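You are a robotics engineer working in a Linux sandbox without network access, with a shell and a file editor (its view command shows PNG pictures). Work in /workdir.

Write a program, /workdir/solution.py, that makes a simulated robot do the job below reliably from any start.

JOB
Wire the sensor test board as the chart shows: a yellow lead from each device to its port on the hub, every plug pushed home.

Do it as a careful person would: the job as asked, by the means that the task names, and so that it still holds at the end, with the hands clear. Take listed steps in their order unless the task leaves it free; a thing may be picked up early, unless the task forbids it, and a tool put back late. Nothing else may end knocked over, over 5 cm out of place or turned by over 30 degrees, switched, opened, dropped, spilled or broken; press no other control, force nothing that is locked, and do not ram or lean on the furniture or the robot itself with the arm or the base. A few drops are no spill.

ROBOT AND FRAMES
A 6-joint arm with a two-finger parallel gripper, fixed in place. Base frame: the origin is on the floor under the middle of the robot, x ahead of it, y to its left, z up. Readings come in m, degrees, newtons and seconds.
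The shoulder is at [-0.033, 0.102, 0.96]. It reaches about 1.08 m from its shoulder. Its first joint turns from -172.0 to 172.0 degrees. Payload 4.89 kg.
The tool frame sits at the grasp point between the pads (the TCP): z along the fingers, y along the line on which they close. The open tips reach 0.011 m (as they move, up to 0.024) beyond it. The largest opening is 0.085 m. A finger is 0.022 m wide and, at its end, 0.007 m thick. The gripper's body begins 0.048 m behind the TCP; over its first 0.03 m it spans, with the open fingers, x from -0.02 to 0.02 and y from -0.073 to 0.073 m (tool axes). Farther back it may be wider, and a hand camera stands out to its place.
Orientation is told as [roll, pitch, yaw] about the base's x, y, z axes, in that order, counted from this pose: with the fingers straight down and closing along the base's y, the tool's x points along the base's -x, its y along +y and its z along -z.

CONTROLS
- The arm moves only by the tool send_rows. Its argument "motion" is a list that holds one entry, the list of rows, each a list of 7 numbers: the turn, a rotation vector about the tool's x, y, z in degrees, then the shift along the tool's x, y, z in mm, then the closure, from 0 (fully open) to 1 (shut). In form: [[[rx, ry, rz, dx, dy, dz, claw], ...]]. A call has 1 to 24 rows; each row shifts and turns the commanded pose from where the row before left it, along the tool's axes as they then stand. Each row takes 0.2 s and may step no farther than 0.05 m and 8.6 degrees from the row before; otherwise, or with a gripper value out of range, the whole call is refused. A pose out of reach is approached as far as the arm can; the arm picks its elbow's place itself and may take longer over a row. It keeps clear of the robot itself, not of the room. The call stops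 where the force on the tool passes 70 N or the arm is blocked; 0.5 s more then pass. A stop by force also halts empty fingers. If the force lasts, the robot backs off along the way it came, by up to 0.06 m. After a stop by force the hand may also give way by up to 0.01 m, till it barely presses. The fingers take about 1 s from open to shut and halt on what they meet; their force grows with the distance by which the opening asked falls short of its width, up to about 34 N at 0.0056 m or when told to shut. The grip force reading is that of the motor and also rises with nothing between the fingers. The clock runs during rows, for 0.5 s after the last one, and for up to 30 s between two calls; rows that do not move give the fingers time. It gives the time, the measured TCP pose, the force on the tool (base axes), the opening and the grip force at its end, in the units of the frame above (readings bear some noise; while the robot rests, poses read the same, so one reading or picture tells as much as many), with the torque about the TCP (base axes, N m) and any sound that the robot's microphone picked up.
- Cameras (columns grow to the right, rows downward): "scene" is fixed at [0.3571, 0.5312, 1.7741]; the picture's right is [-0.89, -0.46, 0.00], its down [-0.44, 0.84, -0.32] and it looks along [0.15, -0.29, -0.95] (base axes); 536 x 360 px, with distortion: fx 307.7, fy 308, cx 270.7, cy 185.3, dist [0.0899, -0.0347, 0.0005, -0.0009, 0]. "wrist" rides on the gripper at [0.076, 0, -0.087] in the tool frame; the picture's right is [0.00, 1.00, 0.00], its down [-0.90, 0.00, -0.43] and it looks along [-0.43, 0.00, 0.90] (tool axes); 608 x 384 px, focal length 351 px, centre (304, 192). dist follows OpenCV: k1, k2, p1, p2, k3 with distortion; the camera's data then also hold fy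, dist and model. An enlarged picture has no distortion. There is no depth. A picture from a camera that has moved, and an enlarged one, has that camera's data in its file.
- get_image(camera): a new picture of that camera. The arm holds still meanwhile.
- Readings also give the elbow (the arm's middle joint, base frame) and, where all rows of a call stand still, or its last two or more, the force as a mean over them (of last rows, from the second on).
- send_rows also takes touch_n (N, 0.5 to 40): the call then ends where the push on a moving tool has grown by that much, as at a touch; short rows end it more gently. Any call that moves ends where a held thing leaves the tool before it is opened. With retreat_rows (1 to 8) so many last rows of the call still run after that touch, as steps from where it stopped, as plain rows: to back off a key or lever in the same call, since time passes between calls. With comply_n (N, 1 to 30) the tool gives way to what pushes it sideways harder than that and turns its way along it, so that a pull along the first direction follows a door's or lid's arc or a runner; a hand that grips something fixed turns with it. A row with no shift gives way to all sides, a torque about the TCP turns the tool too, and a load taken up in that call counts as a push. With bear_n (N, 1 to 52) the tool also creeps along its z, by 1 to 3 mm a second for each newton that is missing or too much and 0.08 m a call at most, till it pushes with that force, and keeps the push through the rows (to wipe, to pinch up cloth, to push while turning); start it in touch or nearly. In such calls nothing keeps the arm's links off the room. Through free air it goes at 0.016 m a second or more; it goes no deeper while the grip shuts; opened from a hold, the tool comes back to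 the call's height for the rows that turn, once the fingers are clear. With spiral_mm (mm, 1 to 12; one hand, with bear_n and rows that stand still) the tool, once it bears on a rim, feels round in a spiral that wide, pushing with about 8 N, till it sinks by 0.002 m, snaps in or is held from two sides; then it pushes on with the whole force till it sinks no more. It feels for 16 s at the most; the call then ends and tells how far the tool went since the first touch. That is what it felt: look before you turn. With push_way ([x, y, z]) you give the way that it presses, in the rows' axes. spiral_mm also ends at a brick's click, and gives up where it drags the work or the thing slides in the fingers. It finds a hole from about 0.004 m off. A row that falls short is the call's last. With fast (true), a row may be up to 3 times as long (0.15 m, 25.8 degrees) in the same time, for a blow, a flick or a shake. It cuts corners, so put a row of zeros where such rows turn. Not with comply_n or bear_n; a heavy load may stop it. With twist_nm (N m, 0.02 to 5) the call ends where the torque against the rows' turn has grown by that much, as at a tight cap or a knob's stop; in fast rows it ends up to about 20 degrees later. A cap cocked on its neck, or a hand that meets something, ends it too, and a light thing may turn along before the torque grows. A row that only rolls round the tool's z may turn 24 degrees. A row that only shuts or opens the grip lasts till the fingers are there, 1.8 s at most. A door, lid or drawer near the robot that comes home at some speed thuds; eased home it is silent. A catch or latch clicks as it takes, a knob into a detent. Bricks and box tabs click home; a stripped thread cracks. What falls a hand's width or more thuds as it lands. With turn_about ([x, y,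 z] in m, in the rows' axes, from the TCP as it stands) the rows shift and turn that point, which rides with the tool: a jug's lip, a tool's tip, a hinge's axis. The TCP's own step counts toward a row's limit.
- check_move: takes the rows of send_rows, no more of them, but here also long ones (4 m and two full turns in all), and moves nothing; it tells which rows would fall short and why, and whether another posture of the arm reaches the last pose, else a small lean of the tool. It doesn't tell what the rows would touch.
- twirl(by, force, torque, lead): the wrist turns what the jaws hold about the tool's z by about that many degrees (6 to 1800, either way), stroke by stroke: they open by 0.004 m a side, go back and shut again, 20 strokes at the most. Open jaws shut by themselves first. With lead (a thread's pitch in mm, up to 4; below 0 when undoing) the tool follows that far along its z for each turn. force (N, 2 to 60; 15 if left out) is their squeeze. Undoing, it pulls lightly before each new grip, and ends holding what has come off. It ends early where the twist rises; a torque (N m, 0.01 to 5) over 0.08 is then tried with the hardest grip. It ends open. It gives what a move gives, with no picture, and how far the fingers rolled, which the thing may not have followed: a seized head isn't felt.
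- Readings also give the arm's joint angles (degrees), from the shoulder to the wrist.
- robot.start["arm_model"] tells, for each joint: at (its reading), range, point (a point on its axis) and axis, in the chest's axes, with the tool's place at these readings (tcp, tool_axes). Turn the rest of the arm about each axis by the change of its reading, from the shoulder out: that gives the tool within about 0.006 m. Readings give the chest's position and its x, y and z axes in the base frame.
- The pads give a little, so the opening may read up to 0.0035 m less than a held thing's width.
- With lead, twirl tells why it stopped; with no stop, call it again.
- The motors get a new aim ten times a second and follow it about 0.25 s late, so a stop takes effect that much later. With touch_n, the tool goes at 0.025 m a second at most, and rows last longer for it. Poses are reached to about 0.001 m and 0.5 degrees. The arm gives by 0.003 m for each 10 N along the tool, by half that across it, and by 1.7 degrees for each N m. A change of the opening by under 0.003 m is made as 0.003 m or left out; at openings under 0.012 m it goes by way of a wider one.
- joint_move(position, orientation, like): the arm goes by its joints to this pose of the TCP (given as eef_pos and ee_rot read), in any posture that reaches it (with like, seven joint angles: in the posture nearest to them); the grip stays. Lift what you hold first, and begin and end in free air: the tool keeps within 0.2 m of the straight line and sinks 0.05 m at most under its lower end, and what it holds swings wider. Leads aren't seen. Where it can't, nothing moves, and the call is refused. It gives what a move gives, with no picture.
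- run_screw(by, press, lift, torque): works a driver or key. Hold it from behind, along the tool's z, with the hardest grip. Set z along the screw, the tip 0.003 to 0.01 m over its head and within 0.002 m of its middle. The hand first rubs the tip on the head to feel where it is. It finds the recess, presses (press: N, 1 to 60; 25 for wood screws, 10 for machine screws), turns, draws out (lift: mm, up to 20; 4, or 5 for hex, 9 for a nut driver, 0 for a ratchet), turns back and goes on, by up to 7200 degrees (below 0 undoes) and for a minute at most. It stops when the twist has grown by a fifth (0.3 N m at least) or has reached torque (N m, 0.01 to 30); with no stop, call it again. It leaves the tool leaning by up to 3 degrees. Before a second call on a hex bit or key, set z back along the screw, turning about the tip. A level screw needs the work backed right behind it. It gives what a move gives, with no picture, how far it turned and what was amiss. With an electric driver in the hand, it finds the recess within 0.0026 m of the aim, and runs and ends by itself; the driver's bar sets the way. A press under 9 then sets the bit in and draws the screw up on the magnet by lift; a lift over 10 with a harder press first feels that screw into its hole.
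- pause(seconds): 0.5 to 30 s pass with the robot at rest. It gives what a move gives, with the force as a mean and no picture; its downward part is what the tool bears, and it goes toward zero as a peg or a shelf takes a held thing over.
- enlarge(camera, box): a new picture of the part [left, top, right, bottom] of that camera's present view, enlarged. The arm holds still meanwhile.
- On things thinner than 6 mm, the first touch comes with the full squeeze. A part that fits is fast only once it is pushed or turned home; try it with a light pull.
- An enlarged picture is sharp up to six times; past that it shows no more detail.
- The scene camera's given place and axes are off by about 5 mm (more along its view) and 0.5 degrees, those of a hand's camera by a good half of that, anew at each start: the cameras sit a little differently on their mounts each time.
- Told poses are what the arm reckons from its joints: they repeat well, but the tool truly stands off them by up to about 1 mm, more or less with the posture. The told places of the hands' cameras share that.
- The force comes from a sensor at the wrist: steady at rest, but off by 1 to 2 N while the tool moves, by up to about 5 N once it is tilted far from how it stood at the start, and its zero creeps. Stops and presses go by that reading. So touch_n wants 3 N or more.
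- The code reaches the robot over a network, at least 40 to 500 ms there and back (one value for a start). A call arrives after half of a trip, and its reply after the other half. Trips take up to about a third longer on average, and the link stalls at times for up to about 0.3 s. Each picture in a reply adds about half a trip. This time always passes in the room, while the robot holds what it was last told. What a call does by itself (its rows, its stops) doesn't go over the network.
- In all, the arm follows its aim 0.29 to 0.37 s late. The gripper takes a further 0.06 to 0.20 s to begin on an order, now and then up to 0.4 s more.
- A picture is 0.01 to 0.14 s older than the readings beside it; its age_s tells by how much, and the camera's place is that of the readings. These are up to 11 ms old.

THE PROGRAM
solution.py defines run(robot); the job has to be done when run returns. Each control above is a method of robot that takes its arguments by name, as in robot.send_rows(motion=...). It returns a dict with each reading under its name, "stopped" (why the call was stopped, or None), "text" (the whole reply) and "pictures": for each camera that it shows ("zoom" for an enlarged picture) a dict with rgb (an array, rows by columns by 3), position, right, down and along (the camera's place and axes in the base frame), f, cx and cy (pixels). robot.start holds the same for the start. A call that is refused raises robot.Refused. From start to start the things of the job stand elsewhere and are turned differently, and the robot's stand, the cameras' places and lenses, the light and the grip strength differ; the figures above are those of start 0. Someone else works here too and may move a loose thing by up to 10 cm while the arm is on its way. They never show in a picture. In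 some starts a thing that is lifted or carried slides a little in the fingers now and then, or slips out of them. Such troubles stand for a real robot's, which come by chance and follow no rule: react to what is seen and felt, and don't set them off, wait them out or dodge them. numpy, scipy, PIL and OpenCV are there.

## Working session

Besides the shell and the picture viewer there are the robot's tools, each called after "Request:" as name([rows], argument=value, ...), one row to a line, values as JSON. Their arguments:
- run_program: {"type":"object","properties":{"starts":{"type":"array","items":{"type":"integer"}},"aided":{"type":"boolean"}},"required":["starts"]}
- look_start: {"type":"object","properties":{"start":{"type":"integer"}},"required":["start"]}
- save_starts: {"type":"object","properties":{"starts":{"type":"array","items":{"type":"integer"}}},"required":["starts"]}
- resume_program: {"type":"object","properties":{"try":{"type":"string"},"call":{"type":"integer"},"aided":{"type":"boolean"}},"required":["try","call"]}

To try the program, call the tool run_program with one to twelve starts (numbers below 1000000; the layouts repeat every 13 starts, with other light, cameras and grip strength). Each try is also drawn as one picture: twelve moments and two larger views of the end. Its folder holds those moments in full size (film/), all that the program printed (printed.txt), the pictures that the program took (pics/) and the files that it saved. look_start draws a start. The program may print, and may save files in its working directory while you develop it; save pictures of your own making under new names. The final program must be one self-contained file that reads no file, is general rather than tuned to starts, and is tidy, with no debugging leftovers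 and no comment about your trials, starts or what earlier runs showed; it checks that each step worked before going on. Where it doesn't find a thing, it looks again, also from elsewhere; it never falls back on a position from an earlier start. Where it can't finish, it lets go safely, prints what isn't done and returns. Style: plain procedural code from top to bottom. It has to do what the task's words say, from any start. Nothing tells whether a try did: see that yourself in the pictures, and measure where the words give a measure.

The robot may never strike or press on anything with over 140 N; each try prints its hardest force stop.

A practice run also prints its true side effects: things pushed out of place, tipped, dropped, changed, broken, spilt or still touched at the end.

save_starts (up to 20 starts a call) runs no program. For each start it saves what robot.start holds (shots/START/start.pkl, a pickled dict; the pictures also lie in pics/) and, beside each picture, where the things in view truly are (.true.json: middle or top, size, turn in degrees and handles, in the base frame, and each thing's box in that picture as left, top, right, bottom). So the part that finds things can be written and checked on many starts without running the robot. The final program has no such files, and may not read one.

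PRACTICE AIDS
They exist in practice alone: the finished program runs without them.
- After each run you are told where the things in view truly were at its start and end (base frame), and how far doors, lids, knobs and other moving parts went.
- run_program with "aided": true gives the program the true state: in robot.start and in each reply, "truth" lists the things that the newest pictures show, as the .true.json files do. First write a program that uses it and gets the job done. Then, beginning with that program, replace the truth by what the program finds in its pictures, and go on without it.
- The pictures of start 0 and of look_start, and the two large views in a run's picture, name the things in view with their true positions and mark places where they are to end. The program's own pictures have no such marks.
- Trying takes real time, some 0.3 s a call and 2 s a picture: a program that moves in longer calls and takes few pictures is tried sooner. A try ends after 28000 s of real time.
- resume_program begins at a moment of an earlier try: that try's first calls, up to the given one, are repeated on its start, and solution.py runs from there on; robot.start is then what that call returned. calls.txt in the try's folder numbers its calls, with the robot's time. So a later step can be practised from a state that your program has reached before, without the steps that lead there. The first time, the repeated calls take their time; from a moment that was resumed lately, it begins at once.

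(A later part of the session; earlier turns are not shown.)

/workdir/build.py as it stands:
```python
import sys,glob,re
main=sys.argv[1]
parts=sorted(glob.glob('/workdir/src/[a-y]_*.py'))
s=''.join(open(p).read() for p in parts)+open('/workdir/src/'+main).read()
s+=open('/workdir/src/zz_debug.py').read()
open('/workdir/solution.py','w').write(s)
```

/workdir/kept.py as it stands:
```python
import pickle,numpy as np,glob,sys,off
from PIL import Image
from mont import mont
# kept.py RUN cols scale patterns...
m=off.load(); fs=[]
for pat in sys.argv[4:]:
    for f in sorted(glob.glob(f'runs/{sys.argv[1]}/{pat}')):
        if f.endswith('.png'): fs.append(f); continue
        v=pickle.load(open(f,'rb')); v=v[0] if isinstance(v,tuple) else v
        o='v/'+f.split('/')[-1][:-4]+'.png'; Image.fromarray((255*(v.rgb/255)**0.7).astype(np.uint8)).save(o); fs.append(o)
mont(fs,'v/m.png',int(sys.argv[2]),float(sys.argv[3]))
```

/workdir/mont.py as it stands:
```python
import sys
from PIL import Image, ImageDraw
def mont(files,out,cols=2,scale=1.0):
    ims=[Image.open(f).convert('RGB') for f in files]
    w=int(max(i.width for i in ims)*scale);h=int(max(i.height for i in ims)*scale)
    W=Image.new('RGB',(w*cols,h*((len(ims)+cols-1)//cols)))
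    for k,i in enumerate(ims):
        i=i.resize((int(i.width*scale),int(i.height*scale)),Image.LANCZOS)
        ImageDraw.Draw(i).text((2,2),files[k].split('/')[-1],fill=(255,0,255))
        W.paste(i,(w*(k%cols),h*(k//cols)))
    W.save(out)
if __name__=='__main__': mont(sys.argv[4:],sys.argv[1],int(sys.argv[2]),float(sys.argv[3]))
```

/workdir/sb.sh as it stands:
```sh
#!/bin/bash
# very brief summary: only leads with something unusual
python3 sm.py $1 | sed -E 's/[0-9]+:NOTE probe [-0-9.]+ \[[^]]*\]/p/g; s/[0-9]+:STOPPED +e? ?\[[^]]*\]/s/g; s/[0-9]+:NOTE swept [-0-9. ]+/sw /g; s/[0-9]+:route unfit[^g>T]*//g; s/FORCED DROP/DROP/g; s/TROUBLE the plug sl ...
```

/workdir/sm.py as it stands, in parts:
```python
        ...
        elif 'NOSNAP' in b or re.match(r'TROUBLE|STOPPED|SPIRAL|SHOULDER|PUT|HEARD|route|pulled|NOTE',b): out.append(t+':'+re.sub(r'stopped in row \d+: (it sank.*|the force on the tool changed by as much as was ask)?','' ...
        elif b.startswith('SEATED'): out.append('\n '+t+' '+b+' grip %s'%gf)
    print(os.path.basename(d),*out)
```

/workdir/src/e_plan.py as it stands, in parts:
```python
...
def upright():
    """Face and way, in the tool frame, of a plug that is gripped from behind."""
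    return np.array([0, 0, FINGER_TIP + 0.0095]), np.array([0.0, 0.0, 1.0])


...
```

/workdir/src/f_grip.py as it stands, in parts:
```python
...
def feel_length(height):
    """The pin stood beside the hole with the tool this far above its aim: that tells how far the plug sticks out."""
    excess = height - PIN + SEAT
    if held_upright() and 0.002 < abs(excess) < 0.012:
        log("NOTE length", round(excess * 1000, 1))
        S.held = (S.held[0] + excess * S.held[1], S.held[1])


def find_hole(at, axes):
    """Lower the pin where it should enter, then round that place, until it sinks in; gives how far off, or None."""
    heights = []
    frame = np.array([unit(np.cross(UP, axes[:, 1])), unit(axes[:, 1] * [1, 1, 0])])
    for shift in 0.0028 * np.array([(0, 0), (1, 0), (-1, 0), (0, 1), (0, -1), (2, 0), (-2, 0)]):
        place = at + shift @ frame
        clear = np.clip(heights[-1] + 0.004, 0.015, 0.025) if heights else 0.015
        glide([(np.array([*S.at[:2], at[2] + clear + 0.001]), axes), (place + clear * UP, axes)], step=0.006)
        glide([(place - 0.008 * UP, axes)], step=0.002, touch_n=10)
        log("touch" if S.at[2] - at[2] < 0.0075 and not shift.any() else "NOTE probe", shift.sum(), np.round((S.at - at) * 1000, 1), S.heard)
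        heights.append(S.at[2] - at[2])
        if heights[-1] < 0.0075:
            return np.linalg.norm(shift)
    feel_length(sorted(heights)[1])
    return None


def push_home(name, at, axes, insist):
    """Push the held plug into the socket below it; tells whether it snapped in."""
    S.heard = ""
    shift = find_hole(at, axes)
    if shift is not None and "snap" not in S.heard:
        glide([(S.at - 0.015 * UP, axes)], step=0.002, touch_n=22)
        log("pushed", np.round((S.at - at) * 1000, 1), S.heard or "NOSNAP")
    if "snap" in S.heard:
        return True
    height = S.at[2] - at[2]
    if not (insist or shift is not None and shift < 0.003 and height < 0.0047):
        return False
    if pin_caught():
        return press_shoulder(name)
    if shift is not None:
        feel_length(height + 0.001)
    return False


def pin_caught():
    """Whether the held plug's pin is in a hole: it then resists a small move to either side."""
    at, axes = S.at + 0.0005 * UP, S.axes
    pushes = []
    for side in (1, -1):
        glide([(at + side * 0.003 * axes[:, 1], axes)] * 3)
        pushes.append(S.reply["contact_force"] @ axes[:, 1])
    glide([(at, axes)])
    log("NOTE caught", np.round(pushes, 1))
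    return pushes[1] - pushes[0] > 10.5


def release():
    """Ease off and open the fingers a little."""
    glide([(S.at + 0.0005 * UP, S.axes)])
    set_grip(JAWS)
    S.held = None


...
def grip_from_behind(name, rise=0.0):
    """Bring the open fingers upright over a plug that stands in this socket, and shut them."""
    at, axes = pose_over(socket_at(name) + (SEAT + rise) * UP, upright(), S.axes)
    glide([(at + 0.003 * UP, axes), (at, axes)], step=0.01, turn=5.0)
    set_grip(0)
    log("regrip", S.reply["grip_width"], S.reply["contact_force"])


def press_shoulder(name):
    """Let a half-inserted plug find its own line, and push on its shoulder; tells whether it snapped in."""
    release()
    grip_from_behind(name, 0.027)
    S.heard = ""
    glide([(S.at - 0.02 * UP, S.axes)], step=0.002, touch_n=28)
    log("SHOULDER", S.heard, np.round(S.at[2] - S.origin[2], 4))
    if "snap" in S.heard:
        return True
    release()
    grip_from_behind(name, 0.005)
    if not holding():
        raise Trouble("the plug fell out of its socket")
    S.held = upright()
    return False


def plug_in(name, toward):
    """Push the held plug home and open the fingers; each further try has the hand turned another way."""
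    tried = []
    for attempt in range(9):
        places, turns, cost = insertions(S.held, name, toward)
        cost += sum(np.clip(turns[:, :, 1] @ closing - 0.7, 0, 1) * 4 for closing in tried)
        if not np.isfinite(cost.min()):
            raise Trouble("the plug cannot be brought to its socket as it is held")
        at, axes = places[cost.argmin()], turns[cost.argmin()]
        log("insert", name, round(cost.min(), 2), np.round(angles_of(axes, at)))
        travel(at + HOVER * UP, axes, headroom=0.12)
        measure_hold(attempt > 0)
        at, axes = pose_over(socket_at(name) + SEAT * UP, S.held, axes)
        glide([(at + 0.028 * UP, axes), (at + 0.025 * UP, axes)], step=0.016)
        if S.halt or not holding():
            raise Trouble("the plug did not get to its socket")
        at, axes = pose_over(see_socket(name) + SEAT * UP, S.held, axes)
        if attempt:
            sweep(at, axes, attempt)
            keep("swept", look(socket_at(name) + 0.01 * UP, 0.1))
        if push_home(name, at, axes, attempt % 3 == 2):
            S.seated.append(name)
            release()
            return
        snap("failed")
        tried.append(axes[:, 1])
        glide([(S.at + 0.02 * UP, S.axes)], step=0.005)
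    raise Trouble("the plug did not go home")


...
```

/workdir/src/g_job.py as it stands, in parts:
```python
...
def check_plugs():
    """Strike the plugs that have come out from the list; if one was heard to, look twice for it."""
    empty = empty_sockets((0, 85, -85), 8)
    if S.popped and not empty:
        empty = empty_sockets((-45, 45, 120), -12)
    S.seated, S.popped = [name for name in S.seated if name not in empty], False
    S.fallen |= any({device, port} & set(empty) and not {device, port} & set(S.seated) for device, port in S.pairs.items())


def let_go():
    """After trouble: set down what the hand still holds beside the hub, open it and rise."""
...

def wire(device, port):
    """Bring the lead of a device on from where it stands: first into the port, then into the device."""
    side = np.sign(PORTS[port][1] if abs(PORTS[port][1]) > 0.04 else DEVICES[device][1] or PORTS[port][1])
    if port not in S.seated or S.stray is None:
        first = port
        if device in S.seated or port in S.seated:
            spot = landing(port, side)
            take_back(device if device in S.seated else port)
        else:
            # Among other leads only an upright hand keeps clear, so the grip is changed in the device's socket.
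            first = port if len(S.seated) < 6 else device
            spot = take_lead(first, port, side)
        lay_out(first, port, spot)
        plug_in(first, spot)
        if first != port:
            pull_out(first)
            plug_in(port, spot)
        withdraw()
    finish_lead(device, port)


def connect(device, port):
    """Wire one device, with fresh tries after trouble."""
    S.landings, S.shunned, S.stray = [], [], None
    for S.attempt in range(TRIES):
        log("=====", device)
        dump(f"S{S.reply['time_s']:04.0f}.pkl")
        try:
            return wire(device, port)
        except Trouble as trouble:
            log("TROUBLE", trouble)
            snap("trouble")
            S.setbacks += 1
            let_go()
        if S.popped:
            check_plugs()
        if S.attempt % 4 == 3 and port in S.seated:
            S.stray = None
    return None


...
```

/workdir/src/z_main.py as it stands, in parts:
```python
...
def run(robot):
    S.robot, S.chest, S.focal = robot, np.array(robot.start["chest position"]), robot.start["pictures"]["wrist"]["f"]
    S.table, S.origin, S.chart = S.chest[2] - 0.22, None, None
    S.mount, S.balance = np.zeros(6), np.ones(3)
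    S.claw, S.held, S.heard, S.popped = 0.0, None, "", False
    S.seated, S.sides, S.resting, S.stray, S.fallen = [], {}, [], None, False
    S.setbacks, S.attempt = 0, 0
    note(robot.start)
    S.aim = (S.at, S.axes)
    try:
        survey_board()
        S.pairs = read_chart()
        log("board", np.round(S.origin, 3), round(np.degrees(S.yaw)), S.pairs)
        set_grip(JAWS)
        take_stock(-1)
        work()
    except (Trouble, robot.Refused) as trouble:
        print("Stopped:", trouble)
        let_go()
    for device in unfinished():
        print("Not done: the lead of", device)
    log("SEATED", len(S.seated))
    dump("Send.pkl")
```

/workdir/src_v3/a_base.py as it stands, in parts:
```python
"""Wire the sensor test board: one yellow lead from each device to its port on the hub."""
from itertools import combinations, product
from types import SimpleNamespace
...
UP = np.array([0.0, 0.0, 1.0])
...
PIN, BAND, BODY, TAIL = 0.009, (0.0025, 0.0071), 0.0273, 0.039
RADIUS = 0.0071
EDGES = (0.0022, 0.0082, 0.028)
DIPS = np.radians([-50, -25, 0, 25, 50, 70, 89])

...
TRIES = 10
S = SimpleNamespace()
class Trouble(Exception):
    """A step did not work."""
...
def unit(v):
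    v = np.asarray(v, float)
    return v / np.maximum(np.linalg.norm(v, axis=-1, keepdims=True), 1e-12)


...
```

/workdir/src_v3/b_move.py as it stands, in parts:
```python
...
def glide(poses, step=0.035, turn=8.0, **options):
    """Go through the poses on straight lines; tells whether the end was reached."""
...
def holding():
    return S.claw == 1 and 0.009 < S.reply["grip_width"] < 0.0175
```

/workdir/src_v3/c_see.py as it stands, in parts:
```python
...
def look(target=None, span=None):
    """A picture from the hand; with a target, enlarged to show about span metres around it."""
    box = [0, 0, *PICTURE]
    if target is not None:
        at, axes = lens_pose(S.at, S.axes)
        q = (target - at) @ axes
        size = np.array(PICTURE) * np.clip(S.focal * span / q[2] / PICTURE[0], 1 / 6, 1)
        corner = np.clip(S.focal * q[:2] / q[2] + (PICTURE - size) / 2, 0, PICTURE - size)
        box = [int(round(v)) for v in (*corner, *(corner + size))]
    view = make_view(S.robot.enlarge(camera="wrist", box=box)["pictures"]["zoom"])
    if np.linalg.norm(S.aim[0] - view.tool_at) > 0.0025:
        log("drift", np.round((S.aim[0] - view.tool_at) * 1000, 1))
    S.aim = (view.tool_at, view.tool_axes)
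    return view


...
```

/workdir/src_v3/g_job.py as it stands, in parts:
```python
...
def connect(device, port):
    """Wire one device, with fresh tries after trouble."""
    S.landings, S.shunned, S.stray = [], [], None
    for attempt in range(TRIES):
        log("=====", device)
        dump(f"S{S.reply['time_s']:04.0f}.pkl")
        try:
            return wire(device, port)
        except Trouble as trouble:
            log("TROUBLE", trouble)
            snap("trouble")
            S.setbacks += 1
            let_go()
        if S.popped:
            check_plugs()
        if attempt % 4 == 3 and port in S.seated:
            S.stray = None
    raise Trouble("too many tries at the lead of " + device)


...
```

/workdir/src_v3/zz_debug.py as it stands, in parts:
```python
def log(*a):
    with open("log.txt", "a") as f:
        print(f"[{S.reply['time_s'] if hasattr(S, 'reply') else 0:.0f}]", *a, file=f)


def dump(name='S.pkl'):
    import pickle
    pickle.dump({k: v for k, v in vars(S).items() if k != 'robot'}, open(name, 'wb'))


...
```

```bash
cd /workdir && cp -r src src_v4 && python3 - <<'E'
p='src/f_grip.py'; s=open(p).read()
a=s.index('def push_home'); b=s.index('def pin_caught')
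s=s[:a]+'''def press(depth, force, stroke):
    """Push down on a plug; tells whether it snapped in after a full stroke, which a cord under it would cut short."""
    S.heard, start = "", S.at[2]
    glide([(S.at - depth * UP, S.aim[1])], step=0.002, touch_n=force)
    log("NOTE short" if start - S.at[2] <= stroke and "snap" in S.heard else "stroke", force, round((start - S.at[2]) * 1000, 1), S.heard)
    return "snap" in S.heard and start - S.at[2] > stroke


def push_home(name, at, axes, attempt):
    """Push the held plug into the socket below it; tells whether it is home."""
    stroke = STROKE if attempt < 6 else -STROKE
    shift = find_hole(at, axes)
    if shift is not None:
        home = press(0.015, 22, stroke)
        log("pushed", np.round((S.at - at) * 1000, 1), S.heard or "NOSNAP")
        if "snap" in S.heard:
            return home
    height = S.at[2] - at[2]
    if not (attempt % 3 == 2 or shift is not None and shift < 0.003 and height < 0.0047):
        return False
    if pin_caught():
        return press_shoulder(name, stroke)
    if shift is not None:
        feel_length(height + 0.001)
    return False


'''+s[b:]
a=s.index('def press_shoulder'); b=s.index('def plug_in')
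s=s[:a]+'''def press_shoulder(name, stroke):
    """Let a half-inserted plug find its own line, and push on its shoulder; if it is not home then, grip it again."""
    release()
    grip_from_behind(name, 0.027)
    home = press(0.02, 28, stroke)
    log("SHOULDER", S.heard, np.round(S.at[2] - S.origin[2], 4))
    if not home:
        release()
        grip_from_behind(name, 0.004)
        if not holding():
            raise Trouble("the plug fell out of its socket")
        S.held = upright()
    return home


'''+s[b:]
s=s.replace("push_home(name, at, axes, attempt % 3 == 2)","push_home(name, at, axes, attempt)")
open(p,'w').write(s)
p='src/a_base.py'; s=open(p).read()
s=s.replace("RADIUS = 0.0071\n","RADIUS = 0.0071\nSTROKE = 0.003\n")
open(p,'w').write(s)
p='src/c_see.py'; s=open(p).read()
s=s.replace('''    if np.linalg.norm(S.aim[0] - view.tool_at) > 0.0025:
        log("drift", np.round((S.aim[0] - view.tool_at) * 1000, 1))
''','')
open(p,'w').write(s)
E
grep -n "S.heard" src/*.py | grep -v z_; grep -h "touch.*snap\|probe.*snap" runs/0*/log.txt | head
```

```text
src/b_move.py:9:    S.heard += str(reply.get("heard") or "")
src/f_grip.py:122:        log("touch" if S.at[2] - at[2] < 0.0075 and not shift.any() else "NOTE probe", shift.sum(), np.round((S.at - at) * 1000, 1), S.heard)
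src/f_grip.py:132:    S.heard, start = "", S.at[2]
src/f_grip.py:134:    log("NOTE short" if start - S.at[2] <= stroke and "snap" in S.heard else "stroke", force, round((start - S.at[2]) * 1000, 1), S.heard)
src/f_grip.py:135:    return "snap" in S.heard and start - S.at[2] > stroke
src/f_grip.py:144:        log("pushed", np.round((S.at - at) * 1000, 1), S.heard or "NOSNAP")
src/f_grip.py:145:        if "snap" in S.heard:
src/f_grip.py:211:    log("SHOULDER", S.heard, np.round(S.at[2] - S.origin[2], 4))
src/f_grip.py:256:    S.heard, others_popped = "", S.popped
src/f_grip.py:258:    log("pulled", S.heard, S.halt[:40])
src/f_grip.py:259:    if "pop" not in S.heard and S.halt:
```

```bash
cd /workdir && python3 - <<'E'
p='src/f_grip.py'; s=open(p).read()
s=s.replace("S.aim[1])], step=0.002, touch_n=force)","S.axes)], step=0.002, touch_n=force)")
s=s.replace('''    stroke = STROKE if attempt < 6 else -STROKE
    shift = find_hole(at, axes)
    if shift is not None:
        home = press(0.015, 22, stroke)
''','''    S.heard, stroke = "", STROKE if attempt < 6 else -STROKE
    shift = find_hole(at, axes)
    if shift is not None:
        home = "snap" in S.heard or press(0.015, 22, stroke)
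''')
open(p,'w').write(s)
p='src/g_job.py'; s=open(p).read()
s=s.replace('''    for S.attempt in range(TRIES):
''','''    for attempt in range(TRIES):
        S.attempt = attempt
''').replace('''            return wire(device, port)
        except Trouble as trouble:
''','''            wire(device, port)
            return
        except Trouble as trouble:
            print(f"{device}: {trouble}")
''').replace('''        if S.attempt % 4 == 3 and port in S.seated:
            S.stray = None
    return None
''','''        if attempt % 4 == 3 and port in S.seated:
            S.stray = None
''').replace('''    S.seated, S.popped = [name''','''    for name in empty:
        print(f"The plug in socket {name} has come out")
    S.seated, S.popped = [name''')
open(p,'w').write(s)
p='src/z_main.py'; s=open(p).read()
s=s.replace('''    S.table, S.origin, S.chart = S.chest[2] - 0.22, None, None''','''    S.table, S.origin, S.chart, S.pairs = S.chest[2] - 0.22, None, None, {}''')
s=s.replace('''        let_go()
''','''        S.aim = (S.at, S.axes)
        with suppress(robot.Refused):
            let_go()
''').replace('''    dump("Send.pkl")''','''    dump("Send.pkl")
    log_truth()''')
open(p,'w').write(s)
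p='src/a_base.py'; s=open(p).read()
s=s.replace("from itertools","from contextlib import suppress\nfrom itertools")
open(p,'w').write(s)
open('src/zz_debug.py','a').write('''

def log_truth():
    truth = S.robot.get_image(camera="scene").get("truth") or []
    log("TRUTH", sorted(round(t["middle"][2], 4) for t in truth if "plug" in str(t.get("name")) and "middle" in t))
''')
open('build.py','w').write('''import sys,glob,re
main=sys.argv[1]
parts=sorted(glob.glob('/workdir/src/[a-y]_*.py'))
s=''.join(open(p).read() for p in parts)+open('/workdir/src/'+main).read()
if 'final' in sys.argv:
    s=''.join(l for l in s.splitlines(True) if not re.match(r'\\s*(log|log_truth|keep|dump|snap)\\(',l)).rstrip()+'\\n'
else:
    s+=open('/workdir/src/zz_debug.py').read()
open('/workdir/solution.py','w').write(s)
''')
E
python3 build.py z_main.py final; python3 -m pyflakes solution.py 2>&1 | head; python3 -c "import solution"; wc solution.py; awk 'length>130{print FILENAME": "FNR" "length}' solution.py; ls shots | head -3; head -c 600 shots/0/pics/*scene.true.json
```

```text
python3.13: No module named pyflakes
 1449  9085 67127 solution.py
0
1
10
{"time_s": 0.0, "things": [{"name": "yellow lead", "centre": [0.498, 0.583, 0.743], "corners": [[0.514, 0.642, 0.742], [0.483, 0.646, 0.742], [0.48, 0.504, 0.747], [0.52, 0.505, 0.747]], "top_z": 0.747, "box": [208, 262, 241, 310]}, {"name": "yellow plug", "centre": [0.48, 0.483, 0.747], "size": [0.014, 0.014, 0.048], "yaw": 8.0, "tilt": 90, "foot_top_z": [0.74, 0.754], "box": [240, 253, 248, 267]}, {"name": "yellow plug", "centre": [0.52, 0.483, 0.747], "size": [0.014, 0.014, 0.048], "yaw": 172.0, "tilt": 90, "foot_top_z": [0.74, 0.754], "box": [229, 248, 237, 262]}, {"name": "yellow lead", "
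```

```bash
cd /workdir && python3 - <<'E'
s=open('src/zz_debug.py').read()
s=s.replace('''round(t["middle"][2], 4) for t in truth if "plug" in str(t.get("name")) and "middle" in t''','''(round(t["centre"][2], 4), t.get("tilt")) for t in truth if "plug" in str(t.get("name"))''')
open('src/zz_debug.py','w').write(s)
s=open('sm.py').read()
s=s.replace("        elif b.startswith('SEATED')","        elif b.startswith('TRUTH'): out.append(b[:6]+b[-40:])\n        elif b.startswith('SEATED')")
open('sm.py','w').write(s)
E
python3 build.py z_main.py
```

```text
(no output)
```

Request:
run_program(starts=[401,402,403,404,405,406,407,408], aided=false)

```text
start 401: the program ran to its end; ended at 1091 s after 564 calls; force stops 0; side effects: none; picture: runs/034_start401/film.png
truly, at the start (base frame, m): yellow lead middle [0.455, 0.565, 0.743]; yellow plug middle [0.46, 0.464, 0.747], turned 21.0 degrees; yellow plug middle [0.499, 0.474, 0.747], turned -175.0 degrees; yellow lead middle [0.557, 0.567, 0.743]; yellow plug middle [0.546, 0.466, 0.747], turned 12.0 degrees; yellow plug middle [0.586, 0.47, 0.747], turned 176.0 degrees; yellow lead middle [0.689, 0.573, 0.743]; yellow plug middle [0.629, 0.491, 0.747], turned -18.0 degrees; yellow plug middle [0.665, 0.474, 0.747], turned 146.0 degrees; yellow lead middle [0.769, 0.582, 0.743]; yellow plug middle [0.72, 0.493, 0.747], turned -11.0 degrees; yellow plug middle [0.757, 0.481, 0.747], turned 153.0 degrees; yellow lead middle [0.56, -0.144, 0.743]; yellow plug middle [0.496, -0.064, 0.747], turned 36.0 degrees; yellow plug middle [0.532, -0.046, 0.747], turned -166.0 degrees; yellow lead middle [0.656, -0.14, 0.743]
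truly, at the end (base frame, m): yellow lead middle [0.578, 0.202, 0.82]; yellow plug middle [0.644, 0.166, 0.793], turned -115.0 degrees; yellow plug middle [0.577, 0.275, 0.793], turned -80.0 degrees; yellow lead middle [0.581, 0.218, 0.83]; yellow plug middle [0.533, 0.275, 0.793], turned -109.0 degrees; yellow plug middle [0.645, 0.255, 0.792], turned 35.0 degrees; yellow lead middle [0.584, 0.272, 0.821]; yellow plug middle [0.577, 0.187, 0.793], turned -55.0 degrees; yellow plug middle [0.645, 0.345, 0.792], turned -158.0 degrees; yellow lead middle [0.512, 0.302, 0.804]; yellow plug middle [0.533, 0.232, 0.792], turned -129.0 degrees; yellow plug middle [0.465, 0.32, 0.792], turned -147.0 degrees; yellow lead middle [0.608, 0.134, 0.803]; yellow plug middle [0.645, 0.075, 0.792], turned -172.0 degrees; yellow plug middle [0.534, 0.188, 0.793], turned -81.0 degrees; yellow lead middle [0.529, 0.148, 0.838]

start 402: the program ran to its end; ended at 1095 s after 541 calls; force stops 0; side effects: none; picture: runs/034_start402/film.png
truly, at the start (base frame, m): yellow lead middle [0.432, 0.673, 0.743]; yellow plug middle [0.426, 0.571, 0.747], turned 14.0 degrees; yellow plug middle [0.465, 0.577, 0.747], turned 179.0 degrees; yellow lead middle [0.544, 0.652, 0.743]; yellow plug middle [0.546, 0.55, 0.747], turned 19.0 degrees; yellow plug middle [0.585, 0.559, 0.747], turned -176.0 degrees; yellow lead middle [0.635, 0.649, 0.743]; yellow plug middle [0.625, 0.548, 0.747], turned 12.0 degrees; yellow plug middle [0.664, 0.552, 0.747], turned 176.0 degrees; yellow lead middle [0.784, 0.659, 0.743]; yellow plug middle [0.75, 0.564, 0.747], turned -2.0 degrees; yellow plug middle [0.789, 0.558, 0.747], turned 162.0 degrees; yellow lead middle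 [0.498, -0.048, 0.743]; yellow plug middle [0.486, 0.054, 0.747], turned 4.0 degrees; yellow plug middle [0.526, 0.051, 0.747], turned 162.0 degrees; yellow lead middle [0.598, -0.022, 0.743]
truly, at the end (base frame, m): yellow lead middle [0.57, 0.331, 0.806]; yellow plug middle [0.645, 0.265, 0.792], turned -112.0 degrees; yellow plug middle [0.577, 0.376, 0.792], turned -71.0 degrees; yellow lead middle [0.583, 0.322, 0.824]; yellow plug middle [0.534, 0.376, 0.793], turned -109.0 degrees; yellow plug middle [0.645, 0.355, 0.792], turned 14.0 degrees; yellow lead middle [0.567, 0.371, 0.813]; yellow plug middle [0.577, 0.288, 0.792], turned -37.0 degrees; yellow plug middle [0.645, 0.444, 0.793], turned 158.0 degrees; yellow lead middle [0.512, 0.402, 0.805]; yellow plug middle [0.533, 0.332, 0.792], turned -125.0 degrees; yellow plug middle [0.465, 0.42, 0.792], turned -158.0 degrees; yellow lead middle [0.486, 0.226, 0.814]; yellow plug middle [0.465, 0.31, 0.792], turned 2.0 degrees; yellow plug middle [0.533, 0.244, 0.792], turned -76.0 degrees; yellow lead middle [0.555, 0.198, 0.825]

start 403: the program ran to its end; ended at 970 s after 544 calls; force stops 0; side effects: none; picture: runs/034_start403/film.png
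truly, at the start (base frame, m): yellow lead middle [0.498, 0.583, 0.743]; yellow plug middle [0.48, 0.483, 0.747], turned 8.0 degrees; yellow plug middle [0.52, 0.483, 0.747], turned 172.0 degrees; yellow lead middle [0.587, 0.556, 0.743]; yellow plug middle [0.556, 0.459, 0.747], turned 0.0 degrees; yellow plug middle [0.596, 0.454, 0.747], turned 165.0 degrees; yellow lead middle [0.689, 0.566, 0.743]; yellow plug middle [0.644, 0.475, 0.747], turned -9.0 degrees; yellow plug middle [0.682, 0.465, 0.747], turned 156.0 degrees; yellow lead middle [0.813, 0.547, 0.743]; yellow plug middle [0.767, 0.456, 0.747], turned -9.0 degrees; yellow plug middle [0.805, 0.446, 0.747], turned 155.0 degrees; yellow lead middle [0.517, -0.128, 0.743]; yellow plug middle [0.517, -0.026, 0.747], turned -3.0 degrees; yellow plug middle [0.556, -0.033, 0.747], turned 155.0 degrees; yellow lead middle [0.604, -0.138, 0.743]
truly, at the end (base frame, m): yellow lead middle [0.652, 0.241, 0.825]; yellow plug middle [0.645, 0.165, 0.792], turned -99.0 degrees; yellow plug middle [0.578, 0.276, 0.792], turned -90.0 degrees; yellow lead middle [0.611, 0.309, 0.815]; yellow plug middle [0.534, 0.276, 0.792], turned -159.0 degrees; yellow plug middle [0.645, 0.255, 0.792], turned 22.0 degrees; yellow lead middle [0.571, 0.276, 0.809]; yellow plug middle [0.577, 0.188, 0.792], turned -39.0 degrees; yellow plug middle [0.645, 0.345, 0.792], turned 127.0 degrees; yellow lead middle [0.512, 0.303, 0.806]; yellow plug middle [0.533, 0.232, 0.792], turned -130.0 degrees; yellow plug middle [0.465, 0.32, 0.792], turned -157.0 degrees; yellow lead middle [0.506, 0.131, 0.817]; yellow plug middle [0.533, 0.144, 0.792], turned -80.0 degrees; yellow plug middle [0.466, 0.21, 0.793], turned -99.0 degrees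; yellow lead middle [0.555, 0.102, 0.817]

start 404: the program ran to its end; ended at 1005 s after 548 calls; force stops 0; side effects: none; picture: runs/034_start404/film.png
truly, at the start (base frame, m): yellow lead middle [0.573, 0.546, 0.743]; yellow plug middle [0.592, 0.446, 0.747], turned 29.0 degrees; yellow plug middle [0.629, 0.461, 0.747], turned -167.0 degrees; yellow lead middle [0.684, 0.577, 0.743]; yellow plug middle [0.709, 0.479, 0.747], turned 32.0 degrees; yellow plug middle [0.745, 0.496, 0.747], turned -163.0 degrees; yellow lead middle [0.915, 0.49, 0.743]; yellow plug middle [0.914, 0.388, 0.747], turned 17.0 degrees; yellow plug middle [0.953, 0.396, 0.747], turned -178.0 degrees; yellow lead middle [0.812, 0.545, 0.743]; yellow plug middle [0.786, 0.447, 0.747], turned 3.0 degrees; yellow plug middle [0.826, 0.444, 0.747], turned 167.0 degrees; yellow lead middle [0.575, -0.136, 0.743]; yellow plug middle [0.606, -0.039, 0.747], turned -20.0 degrees; yellow plug middle [0.641, -0.058, 0.747], turned 138.0 degrees; yellow lead middle [0.78, -0.168, 0.745]
truly, at the end (base frame, m): yellow lead middle [0.746, 0.307, 0.817]; yellow plug middle [0.795, 0.255, 0.792], turned -69.0 degrees; yellow plug middle [0.683, 0.276, 0.792], turned -109.0 degrees; yellow lead middle [0.795, 0.248, 0.827]; yellow plug middle [0.727, 0.276, 0.792], turned -79.0 degrees; yellow plug middle [0.795, 0.165, 0.792], turned -50.0 degrees; yellow lead middle [0.679, 0.302, 0.866]; yellow plug middle [0.683, 0.232, 0.792], turned -133.0 degrees; yellow plug middle [0.615, 0.32, 0.792], turned -69.0 degrees; yellow lead middle [0.721, 0.278, 0.81]; yellow plug middle [0.727, 0.188, 0.792], turned -51.0 degrees; yellow plug middle [0.795, 0.345, 0.792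], turned 116.0 degrees; yellow lead middle [0.754, 0.137, 0.816]; yellow plug middle [0.795, 0.075, 0.792], turned -171.0 degrees; yellow plug middle [0.683, 0.188, 0.792], turned -85.0 degrees; yellow lead middle [0.658, 0.125, 0.833]

start 405: the program ran to its end; ended at 1001 s after 548 calls; force stops 0; side effects: none; picture: runs/034_start405/film.png
truly, at the start (base frame, m): yellow lead middle [0.496, 0.655, 0.743]; yellow plug middle [0.494, 0.554, 0.747], turned 17.0 degrees; yellow plug middle [0.533, 0.561, 0.747], turned -179.0 degrees; yellow lead middle [0.611, 0.664, 0.743]; yellow plug middle [0.599, 0.563, 0.747], turned 11.0 degrees; yellow plug middle [0.639, 0.567, 0.747], turned 176.0 degrees; yellow lead middle [0.678, 0.658, 0.743]; yellow plug middle [0.68, 0.556, 0.747], turned 19.0 degrees; yellow plug middle [0.719, 0.565, 0.747], turned -177.0 degrees; yellow lead middle [0.771, 0.649, 0.743]; yellow plug middle [0.754, 0.549, 0.747], turned 8.0 degrees; yellow plug middle [0.794, 0.55, 0.747], turned 173.0 degrees; yellow lead middle [0.494, -0.042, 0.743]; yellow plug middle [0.525, 0.055, 0.747], turned -21.0 degrees; yellow plug middle [0.561, 0.036, 0.747], turned 137.0 degrees; yellow lead middle [0.639, -0.025, 0.743]
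truly, at the end (base frame, m): yellow lead middle [0.622, 0.327, 0.81]; yellow plug middle [0.695, 0.265, 0.792], turned -114.0 degrees; yellow plug middle [0.628, 0.376, 0.792], turned -75.0 degrees; yellow lead middle [0.63, 0.41, 0.822]; yellow plug middle [0.583, 0.376, 0.792], turned -58.0 degrees; yellow plug middle [0.695, 0.355, 0.792], turned 28.0 degrees; yellow lead middle [0.621, 0.381, 0.819]; yellow plug middle [0.627, 0.288, 0.793], turned -37.0 degrees; yellow plug middle [0.695, 0.445, 0.792], turned 135.0 degrees; yellow lead middle [0.563, 0.403, 0.806]; yellow plug middle [0.583, 0.332, 0.792], turned -125.0 degrees; yellow plug middle [0.515, 0.42, 0.792], turned -139.0 degrees; yellow lead middle [0.535, 0.226, 0.813]; yellow plug middle [0.515, 0.31, 0.792], turned 3.0 degrees; yellow plug middle [0.583, 0.244, 0.792], turned -77.0 degrees; yellow lead middle [0.605, 0.199, 0.826]

start 406: the program ran to its end; ended at 1145 s after 584 calls; force stops 0; side effects: none; picture: runs/034_start406/film.png
truly, at the start (base frame, m): yellow lead middle [0.513, 0.546, 0.743]; yellow plug middle [0.545, 0.45, 0.747], turned 36.0 degrees; yellow plug middle [0.58, 0.469, 0.747], turned -160.0 degrees; yellow lead middle [0.653, 0.593, 0.743]; yellow plug middle [0.657, 0.491, 0.747], turned 20.0 degrees; yellow plug middle [0.696, 0.5, 0.747], turned -176.0 degrees; yellow lead middle [0.76, 0.541, 0.743]; yellow plug middle [0.743, 0.44, 0.747], turned 8.0 degrees; yellow plug middle [0.783, 0.441, 0.747], turned 173.0 degrees; yellow lead middle [0.877, 0.563, 0.743]; yellow plug middle [0.88, 0.461, 0.747], turned 20.0 degrees; yellow plug middle [0.919, 0.47, 0.747], turned -176.0 degrees; yellow lead middle [0.649, -0.154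, 0.743]; yellow plug middle [0.624, -0.055, 0.747], turned 12.0 degrees; yellow plug middle [0.664, -0.053, 0.747], turned 169.0 degrees; yellow lead middle [0.709, -0.16, 0.743]
truly, at the end (base frame, m): yellow lead middle [0.699, 0.307, 0.82]; yellow plug middle [0.745, 0.255, 0.792], turned -65.0 degrees; yellow plug middle [0.633, 0.276, 0.792], turned -110.0 degrees; yellow lead middle [0.722, 0.228, 0.836]; yellow plug middle [0.678, 0.276, 0.793], turned -79.0 degrees; yellow plug middle [0.745, 0.165, 0.792], turned -26.0 degrees; yellow lead middle [0.67, 0.279, 0.811]; yellow plug middle [0.677, 0.188, 0.792], turned -39.0 degrees; yellow plug middle [0.745, 0.345, 0.792], turned 107.0 degrees; yellow lead middle [0.611, 0.302, 0.804]; yellow plug middle [0.633, 0.232, 0.792], turned -128.0 degrees; yellow plug middle [0.566, 0.32, 0.792], turned -165.0 degrees; yellow lead middle [0.616, 0.133, 0.833]; yellow plug middle [0.633, 0.144, 0.792], turned -79.0 degrees; yellow plug middle [0.565, 0.21, 0.792], turned -75.0 degrees; yellow lead middle [0.654, 0.098, 0.83]
CLAMP: the plug is no longer where it was seen
CLAMP: the plug is no longer where it was seen

start 407: the program ran to its end; ended at 1269 s after 553 calls; force stops 0; side effects: none; picture: runs/034_start407/film.png
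truly, at the start (base frame, m): yellow lead middle [0.362, 0.682, 0.743]; yellow plug middle [0.39, 0.585, 0.747], turned 34.0 degrees; yellow plug middle [0.426, 0.603, 0.747], turned -162.0 degrees; yellow lead middle [0.508, 0.677, 0.743]; yellow plug middle [0.506, 0.575, 0.747], turned 17.0 degrees; yellow plug middle [0.545, 0.582, 0.747], turned -179.0 degrees; yellow lead middle [0.653, 0.686, 0.743]; yellow plug middle [0.601, 0.598, 0.747], turned -14.0 degrees; yellow plug middle [0.638, 0.585, 0.747], turned 149.0 degrees; yellow lead middle [0.718, 0.692, 0.743]; yellow plug middle [0.7, 0.592, 0.747], turned 9.0 degrees; yellow plug middle [0.74, 0.593, 0.747], turned 174.0 degrees; yellow lead middle [0.43, -0.062, 0.743]; yellow plug middle [0.435, 0.04, 0.747], turned -6.0 degrees; yellow plug middle [0.474, 0.03, 0.747], turned 152.0 degrees; yellow lead middle [0.601, -0.052, 0.743]
truly, at the end (base frame, m): yellow lead middle [0.593, 0.325, 0.852]; yellow plug middle [0.595, 0.266, 0.792], turned -115.0 degrees; yellow plug middle [0.527, 0.376, 0.792], turned -82.0 degrees; yellow lead middle [0.532, 0.338, 0.829]; yellow plug middle [0.483, 0.376, 0.792], turned -102.0 degrees; yellow plug middle [0.595, 0.355, 0.792], turned 33.0 degrees; yellow lead middle [0.521, 0.377, 0.811]; yellow plug middle [0.527, 0.288, 0.792], turned -44.0 degrees; yellow plug middle [0.595, 0.445, 0.792], turned 111.0 degrees; yellow lead middle [0.464, 0.403, 0.805]; yellow plug middle [0.483, 0.332, 0.792], turned -109.0 degrees; yellow plug middle [0.415, 0.42, 0.792], turned -146.0 degrees; yellow lead middle [0.56, 0.236, 0.838]; yellow plug middle [0.595, 0.175, 0.792], turned 166.0 degrees; yellow plug middle [0.483, 0.288, 0.792], turned -84.0 degrees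; yellow lead middle [0.479, 0.287, 0.815]

start 408: the program ran to its end; ended at 1246 s after 665 calls; force stops 0; side effects: none; picture: runs/034_start408/film.png
truly, at the start (base frame, m): yellow lead middle [0.529, 0.626, 0.743]; yellow plug middle [0.493, 0.531, 0.747], turned -2.0 degrees; yellow plug middle [0.533, 0.525, 0.747], turned 162.0 degrees; yellow lead middle [0.617, 0.649, 0.743]; yellow plug middle [0.597, 0.546, 0.747], turned 21.0 degrees; yellow plug middle [0.626, 0.554, 0.747], turned 26.0 degrees; yellow lead middle [0.7, 0.598, 0.743]; yellow plug middle [0.688, 0.498, 0.747], turned 84.0 degrees; yellow plug middle [0.727, 0.499, 0.747], turned 158.0 degrees; yellow lead middle [0.792, 0.586, 0.743]; yellow plug middle [0.827, 0.491, 0.747], turned 38.0 degrees; yellow plug middle [0.861, 0.512, 0.747], turned -158.0 degrees; yellow lead middle [0.625, -0.099, 0.744]; yellow plug middle [0.553, -0.028, 0.747], turned 36.0 degrees; yellow plug middle [0.585, -0.004, 0.747], turned -1.0 degrees; yellow lead middle [0.653, -0.081, 0.744]
truly, at the end (base frame, m): yellow lead middle [0.632, 0.248, 0.826]; yellow plug middle [0.694, 0.216, 0.793], turned -114.0 degrees; yellow plug middle [0.627, 0.325, 0.793], turned -76.0 degrees; yellow lead middle [0.637, 0.36, 0.813]; yellow plug middle [0.583, 0.326, 0.792], turned -54.0 degrees; yellow plug middle [0.695, 0.305, 0.792], turned 16.0 degrees; yellow lead middle [0.619, 0.329, 0.814]; yellow plug middle [0.627, 0.238, 0.792], turned -38.0 degrees; yellow plug middle [0.695, 0.395, 0.792], turned 117.0 degrees; yellow lead middle [0.552, 0.345, 0.799]; yellow plug middle [0.583, 0.282, 0.792], turned -119.0 degrees; yellow plug middle [0.515, 0.37, 0.792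], turned -170.0 degrees; yellow lead middle [0.542, 0.185, 0.801]; yellow plug middle [0.583, 0.196, 0.793], turned -80.0 degrees; yellow plug middle [0.515, 0.26, 0.792], turned -98.0 degrees; yellow lead middle [0.652, 0.195, 0.801]
solution.py:1375: RuntimeWarning: invalid value encountered in cast
  log("check", S.seated, np.round(np.array(shares, float) * 9).astype(int).tolist())
```

```bash
cd /workdir; ./sb.sh 034 330
```

```text
034_start401
 38 BELT: g35(-5,25 h-76 d0) >1 g35(-9,29 h135 d0) >BELT 
 555 CLAMP: g35(22,-18 h56 d0) >CLAMP >2 s 637:NOTE hooked [0.023 0.021 0.089] [-0.1, -0.6, -2.5] [0.06, 0. s 640:NOTE ducked [ 0.95 -0.32  0.  ] the force o s 643:NOTE hooked [0.004 0.028 0.104] [0.1, -0.2, -2.5] [0.06, 0.1 652:NOTE ducked [ 0.97 -0.22  0.  ] g45(10,-20 h-36 d18) >CLAMP 
 714 NEST A: g90(7,27 h-114 d0) PD g35(-7,26 h-112 d0) >NEST A >3 p p NS c 837:SHOULDER snap 0.0529 g40(5,22 h76 d16) >NEST A 
 1090 SEATED 14 grip 29.8 TRUTH TRUTH []
034_start402
 39 BELT: g35(-9,25 h-82 d0) >1 g35(-13,26 h148 d0) >BELT 
 593 CLAMP: g35(13,-22 h64 d0) >CLAMP >2 p p p p g25(-1,-26 h-95 d28) >CLAMP 
 753 NEST A: g40(7,22 h-84 d0) >NEST A >3 g45(-2,20 h73 d2) >NEST A p p p 
 1094 SEATED 14 grip 41.7 TRUTH TRUTH []
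034_start403
 36 BELT: g35(-4,26 h-88 d0) >1 g35(2,32 h97 d0) closed 0.0139 27.8 [-1.4, -0.8, 8.3] >BELT 
 275 NEST B: g35(0,24 h-98 d0) >5 NS >5 s sw g45(2,33 h82 d0) >NEST B 
 969 SEATED 14 grip 27.6 TRUTH TRUTH []
034_start404
 35 BELT: g35(1,26 h-63 d0) >1 g40(2,33 h73 d0) >BELT 
 280 NEST B: g30(-7,24 h-60 d0) >5 g30(-7,31 h121 d0) >NEST B 394:STOPPED out of reach [0.5, 1.5, -1.8] 
 664 NEST A: g90(8,22 h-93 d0) PD g45(-8,26 h-96 d0) >NEST A >3 g30(6,20 h52 d19) >NEST A 827:STOPPED out of reach [1.8, 1.2, -2.5] 
 1005 SEATED 14 grip 35.1 TRUTH TRUTH []
034_start405
 35 BELT: g35(-7,24 h-80 d0) >1 g35(-10,29 h135 d0) >BELT 
 1001 SEATED 14 grip 35.0 TRUTH TRUTH []
034_start406
 37 BELT: g35(0,27 h-76 d0) >1 g35(-4,33 h91 d0) >BELT 
 562 CLAMP: g35(12,-28 h87 d0) >CLAMP >2 g25(4,-22 h-70 d40) 672:T:no longer where it was seen 
 684 CLAMP: g25(5,-22 h-68 d34) 718:T:no longer where it was seen 
 1145 SEATED 14 grip 28.6 TRUTH TRUTH []
034_start407
 47 BELT: g30(-7,28 h-62 d2) >1 g35(-10,29 h139 d0) >BELT 
 1036 AIR: g90(20,27 h-87 d0) PD g45(2,26 h-96 d0) >AIR p p p >6 g45(-6,27 h95 d0) >AIR 
 1267 SEATED 14 grip 26.9 TRUTH TRUTH []
034_start408
 36 BELT: g40(-8,25 h-99 d0) >1 g35(-9,30 h132 d0) >BELT 
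 297 NEST B: g45(-1,27 h-94 d0) >5 s 353:NOTE hooked [-0.007  0.023  0.111] [-1.6, 1.0, -5.0] [0.15,  361:NOTE ducked [ 0.97 -0.22  0.  ] g45(-6,33 h84 d0) >NEST B 
 428 READY: g40(2,-22 h77 d0) >READY p p p >7 g35(-7,-26 h-114 d0) >READY 
 579 CLAMP: g35(13,-23 h85 d0) >CLAMP >2 s 660:NOTE hooked [0.022 0.024 0.097] [-1.2, 1.0, -5.3] [-0.06, 0. 668:NOTE ducked [0.88 0.47 0.  ] g25(-1,-25 h-74 d19) >CLAMP h NS c 732:NOTE short 28 2.1 snap 732:SHOULDER snap 0.0563 pop >CLAMP s sw p p p p p p p 775:NOTE length -2.2 >CLAMP s sw p p p p p p p c >CLAMP s sw p p p p p p
 918 NEST A: g45(8,22 h-87 d0) >NEST A p p p p p p p >NEST A s sw >3 g35(3,20 h55 d15) >NEST A 
 1245 SEATED 14 grip 33.0 TRUTH TRUTH []
```

```bash
cd /workdir && awk -F'[][]' '$2>690 && $2<920' runs/034_start408/log.txt | grep -v "^\[[0-9]*\] \(found\|side\|STOPPED\)" | sed 's/NOTE //' | cut -c1-110 | awk '/probe/{printf "%s ", $(NF-0); next} {print}' | cut -c1-200; python3 kept.py 034_start408 5 0.55 'k07*hole*' 'k08*hole*' 'k07*swept*' 'k08*swept*' 'k07*hold*' 'k08*hold*'
```

```text
[693] grip slant 25 [112.  45.   7.] [-0.008 -0.246 -0.033] [ 0.25 -0.91 -0.33]
[697] recheck (0.94, array([-0.5, -0. ,  0. ]))
[699] recheck (0.93, array([0. , 0.7, 0.3]))
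[702] closed 0.0141 32.9 [0.6, -2.6, -0.6]
[704] insert CLAMP 0.06 [ 50. -25.   0.]
[711] hold [ 0.  -0.6  8. ] [-0.91  0.56  0.52]
[713] hole 0.65 [0.6 0.6 0. ]
[717] touch 0.0 [ 0.3 -0.2  6. ] 
[719] stroke 22 2.4 
[719] pushed [0.6 0.  3.6] NOSNAP
[723] caught [-9.6  5.1]
[729] regrip 0.0073 [-1.2, -0.7, -0.7]
[732] short 28 2.1 snap
[732] SHOULDER snap 0.0563
[737] regrip 0.0141 [1.4, -1.6, -0.2]
[739] HEARD pop
[739] insert CLAMP 0.23 [0. 0. 0.]
[742] hold [0.5 0.  2. ] [-0.83  0.69  0.06]
[744] hole 0.82 [0.6 0.2 0. ]
[752] swept 0.012 3.7
] ] 12.1] 12.4] 12.2] 12.6] 12.7] [775] length -2.2
[777] insert CLAMP 0.28 [100.  -2.   0.]
[782] hold [0.5 1.  2. ] [-0.89  0.59  0.16]
[784] hole -0.08 [ 2.  -2.2  0. ]
[792] swept 0.012 5.2
14.1] 9.4] 14.3] 14.2] 14.1] 9.7] 13.9] [818] caught [0.3 1. ]
[820] insert CLAMP 0.89 [150.  -4.   0.]
[823] hold [-0.3  1.  -6. ] [-0.58  0.6   0.02]
[825] hole 0.37 [ 2.2 -2.2  0. ]
[833] swept 0.012 6.2
14.8] 10.8] 15.4] 15.1] 14.9] 14.9] ] [854] length 4.6
[856] insert CLAMP 0.89 [-50.   2.   0.]
[865] hold [ 0.3 -3.   4. ] [-0.89  0.8   0.16]
[867] hole 0.85 [ 0.4 -0.2  0. ]
[875] swept 0.012 1.3
[879] touch 0.0 [0.4 0.2 5.6] 
[881] stroke 22 4.7 snap
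[881] pushed [0.2 0.2 0.9] snap
[907] check [1, 'BELT', 8, 'GATE', 5, 'NEST B', 7, 'READY', 2, 'CLAMP'] [[9, 9, 9, 7, 9, 9, 9, 9, 9, 9], [9, 8
[918] check [1, 'BELT', 8, 'GATE', 5, 'NEST B', 7, 'READY', 2, 'CLAMP'] [[9, 9, 9, 9, 9, 9, 9, 9, 9, 9], [9, 9
[918] ===== NEST A
```

View /workdir/v/m.png

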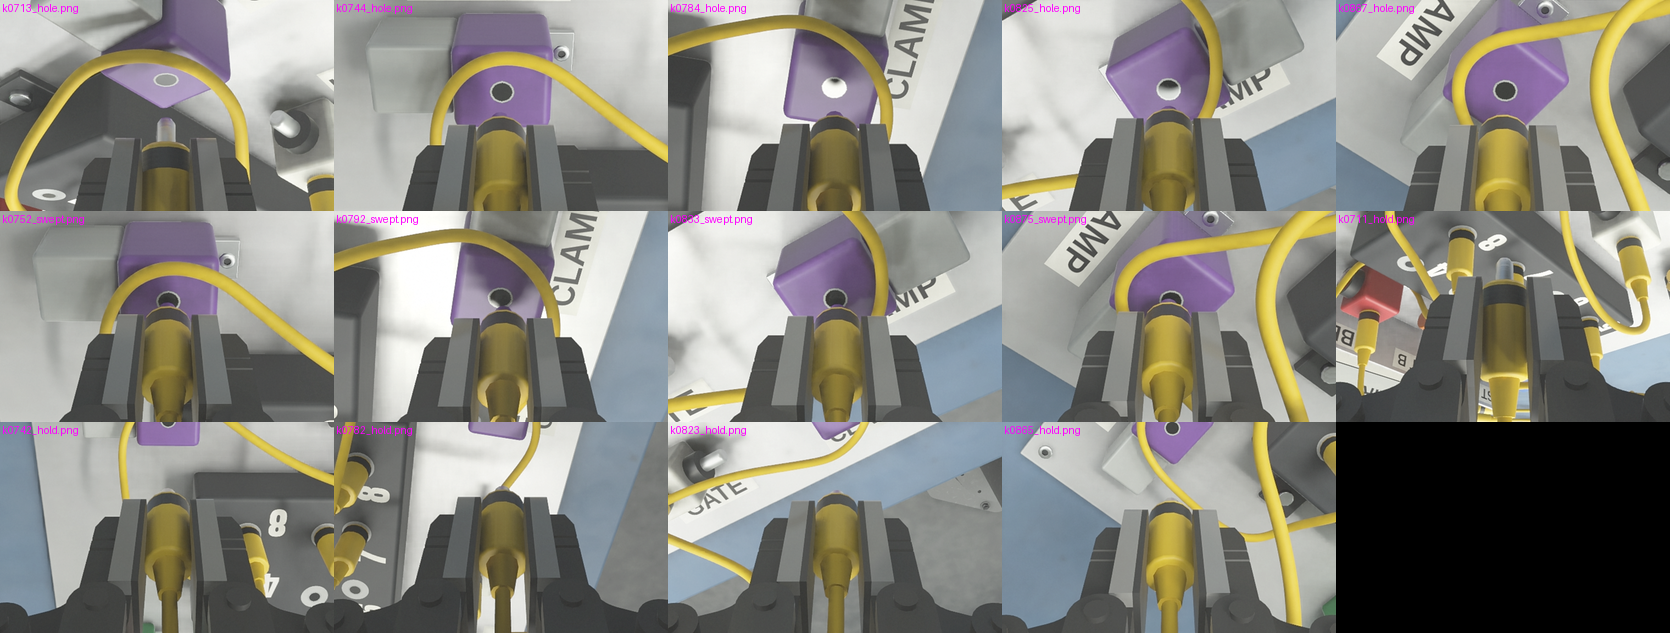

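```bash
cd /workdir && python3 - <<'E'
p='src/f_grip.py'; s=open(p).read()
a=s.index('def find_hole'); b=s.index('def press(')
s=s[:a]+'''def probe(at, axes, clear):
    """Go over to a pose at a clear height above it and sink to a touch; gives the height that is left."""
    clear = np.clip(clear, 0.015, 0.025)
    glide([(np.array([*S.at[:2], at[2] + clear + 0.001]), axes), (at + clear * UP, axes)], step=0.006)
    glide([(at - 0.008 * UP, axes)], step=0.002, touch_n=10)
    return S.at[2] - at[2]


def find_hole(at, axes):
    """Lower the pin where it should enter, then round that place, until it sinks in; gives how far off, or None."""
    frame = np.array([unit(np.cross(UP, axes[:, 1])), unit(axes[:, 1] * [1, 1, 0])])
    shifts = 0.0028 * np.array([(0, 0), (1, 0), (-1, 0), (0, 1), (0, -1), (2, 0), (-2, 0)]) @ frame
    heights = []
    for shift in shifts:
        heights.append(probe(at + shift, axes, heights[-1] + 0.004 if heights else 0))
        log("touch" if heights[-1] < 0.0075 and not shift.any() else "NOTE probe", len(heights), np.round((S.at - at) * 1000, 1), S.heard)
        if heights[-1] < 0.0075:
            return np.linalg.norm(shift)
    level = sorted(heights)[2]
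    feel_length(level)
    if min(heights) > level - 0.0033:
        return None
    shift = shifts[np.argmin(heights)]
    probe(at + shift, axes, level + 0.004)
    log("NOTE deepest", np.round((S.at - at) * 1000, 1))
    return np.linalg.norm(shift)


'''+s[b:]
s=s.replace("grip_from_behind(name, 0.004)","grip_from_behind(name, 0.003)")
open(p,'w').write(s)
E
python3 build.py z_main.py; awk -F'[][]' '$2>918 && $2<1060' runs/034_start408/log.txt | grep -v "^\[[0-9]*\] \(found\|side\|STOPPED\)" | sed 's/NOTE //' | cut -c1-90 | head -24;  python3 kept.py 034_start408 4 0.65 'k09*hole*' 'k10[0-2]*hole*' 'k09*hold*' 'k10[0-2]*hold*'
```

```text
[922] landing [-0.039  0.22  -0.031]
[928] grip slant 45 [ 83.  44. -14.] [ 0.083  0.224 -0.031] [ 0.05 -1.   -0.  ]
[932] recheck (0.94, array([-0.1, -0.3,  0. ]))
[934] recheck (0.94, array([-0.3, -0.1,  0. ]))
[936] closed 0.0141 32.6 [-0.2, -1.9, 0.8]
[953] insert NEST A 0.84 [140. -45.   0.]
[954] hold [ 0.6 -0.6 -2. ] [-1.01  0.72  0.74]
[957] hole 0.83 [-2.2  0.8  0. ]
[960] probe 0.0 [ 0.5  0.5 10. ] 
[964] probe 0.0028 [ 2.7 -2.5 10.7] 
[967] probe -0.0028 [-2.4  1.9 10.7] 
[970] probe 0.0028 [-1.4 -2.2 10.4] 
[973] probe -0.0028 [0.7 1.5 7.8] 
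[977] probe 0.0056 [ 5.1 -3.2 10.3] 
[980] probe -0.0056 [-4.3  4.1 10.4] 
[982] insert NEST A 1.17 [ 90. -43.   0.]
[985] hold [0. 0. 0.] [-0.93  0.68  0.69]
[988] hole 0.4 [1.  2.2 0. ]
[996] swept 0.006 1.5
[1000] touch 0.0 [ 0.7 -0.4  5.9] 
[1002] stroke 22 5.1 snap
[1002] pushed [ 0.7 -0.3  0.8] snap
[1009] regrip 0.0141 [1.5, 0.5, 0.6]
[1011] HEARD pop
```

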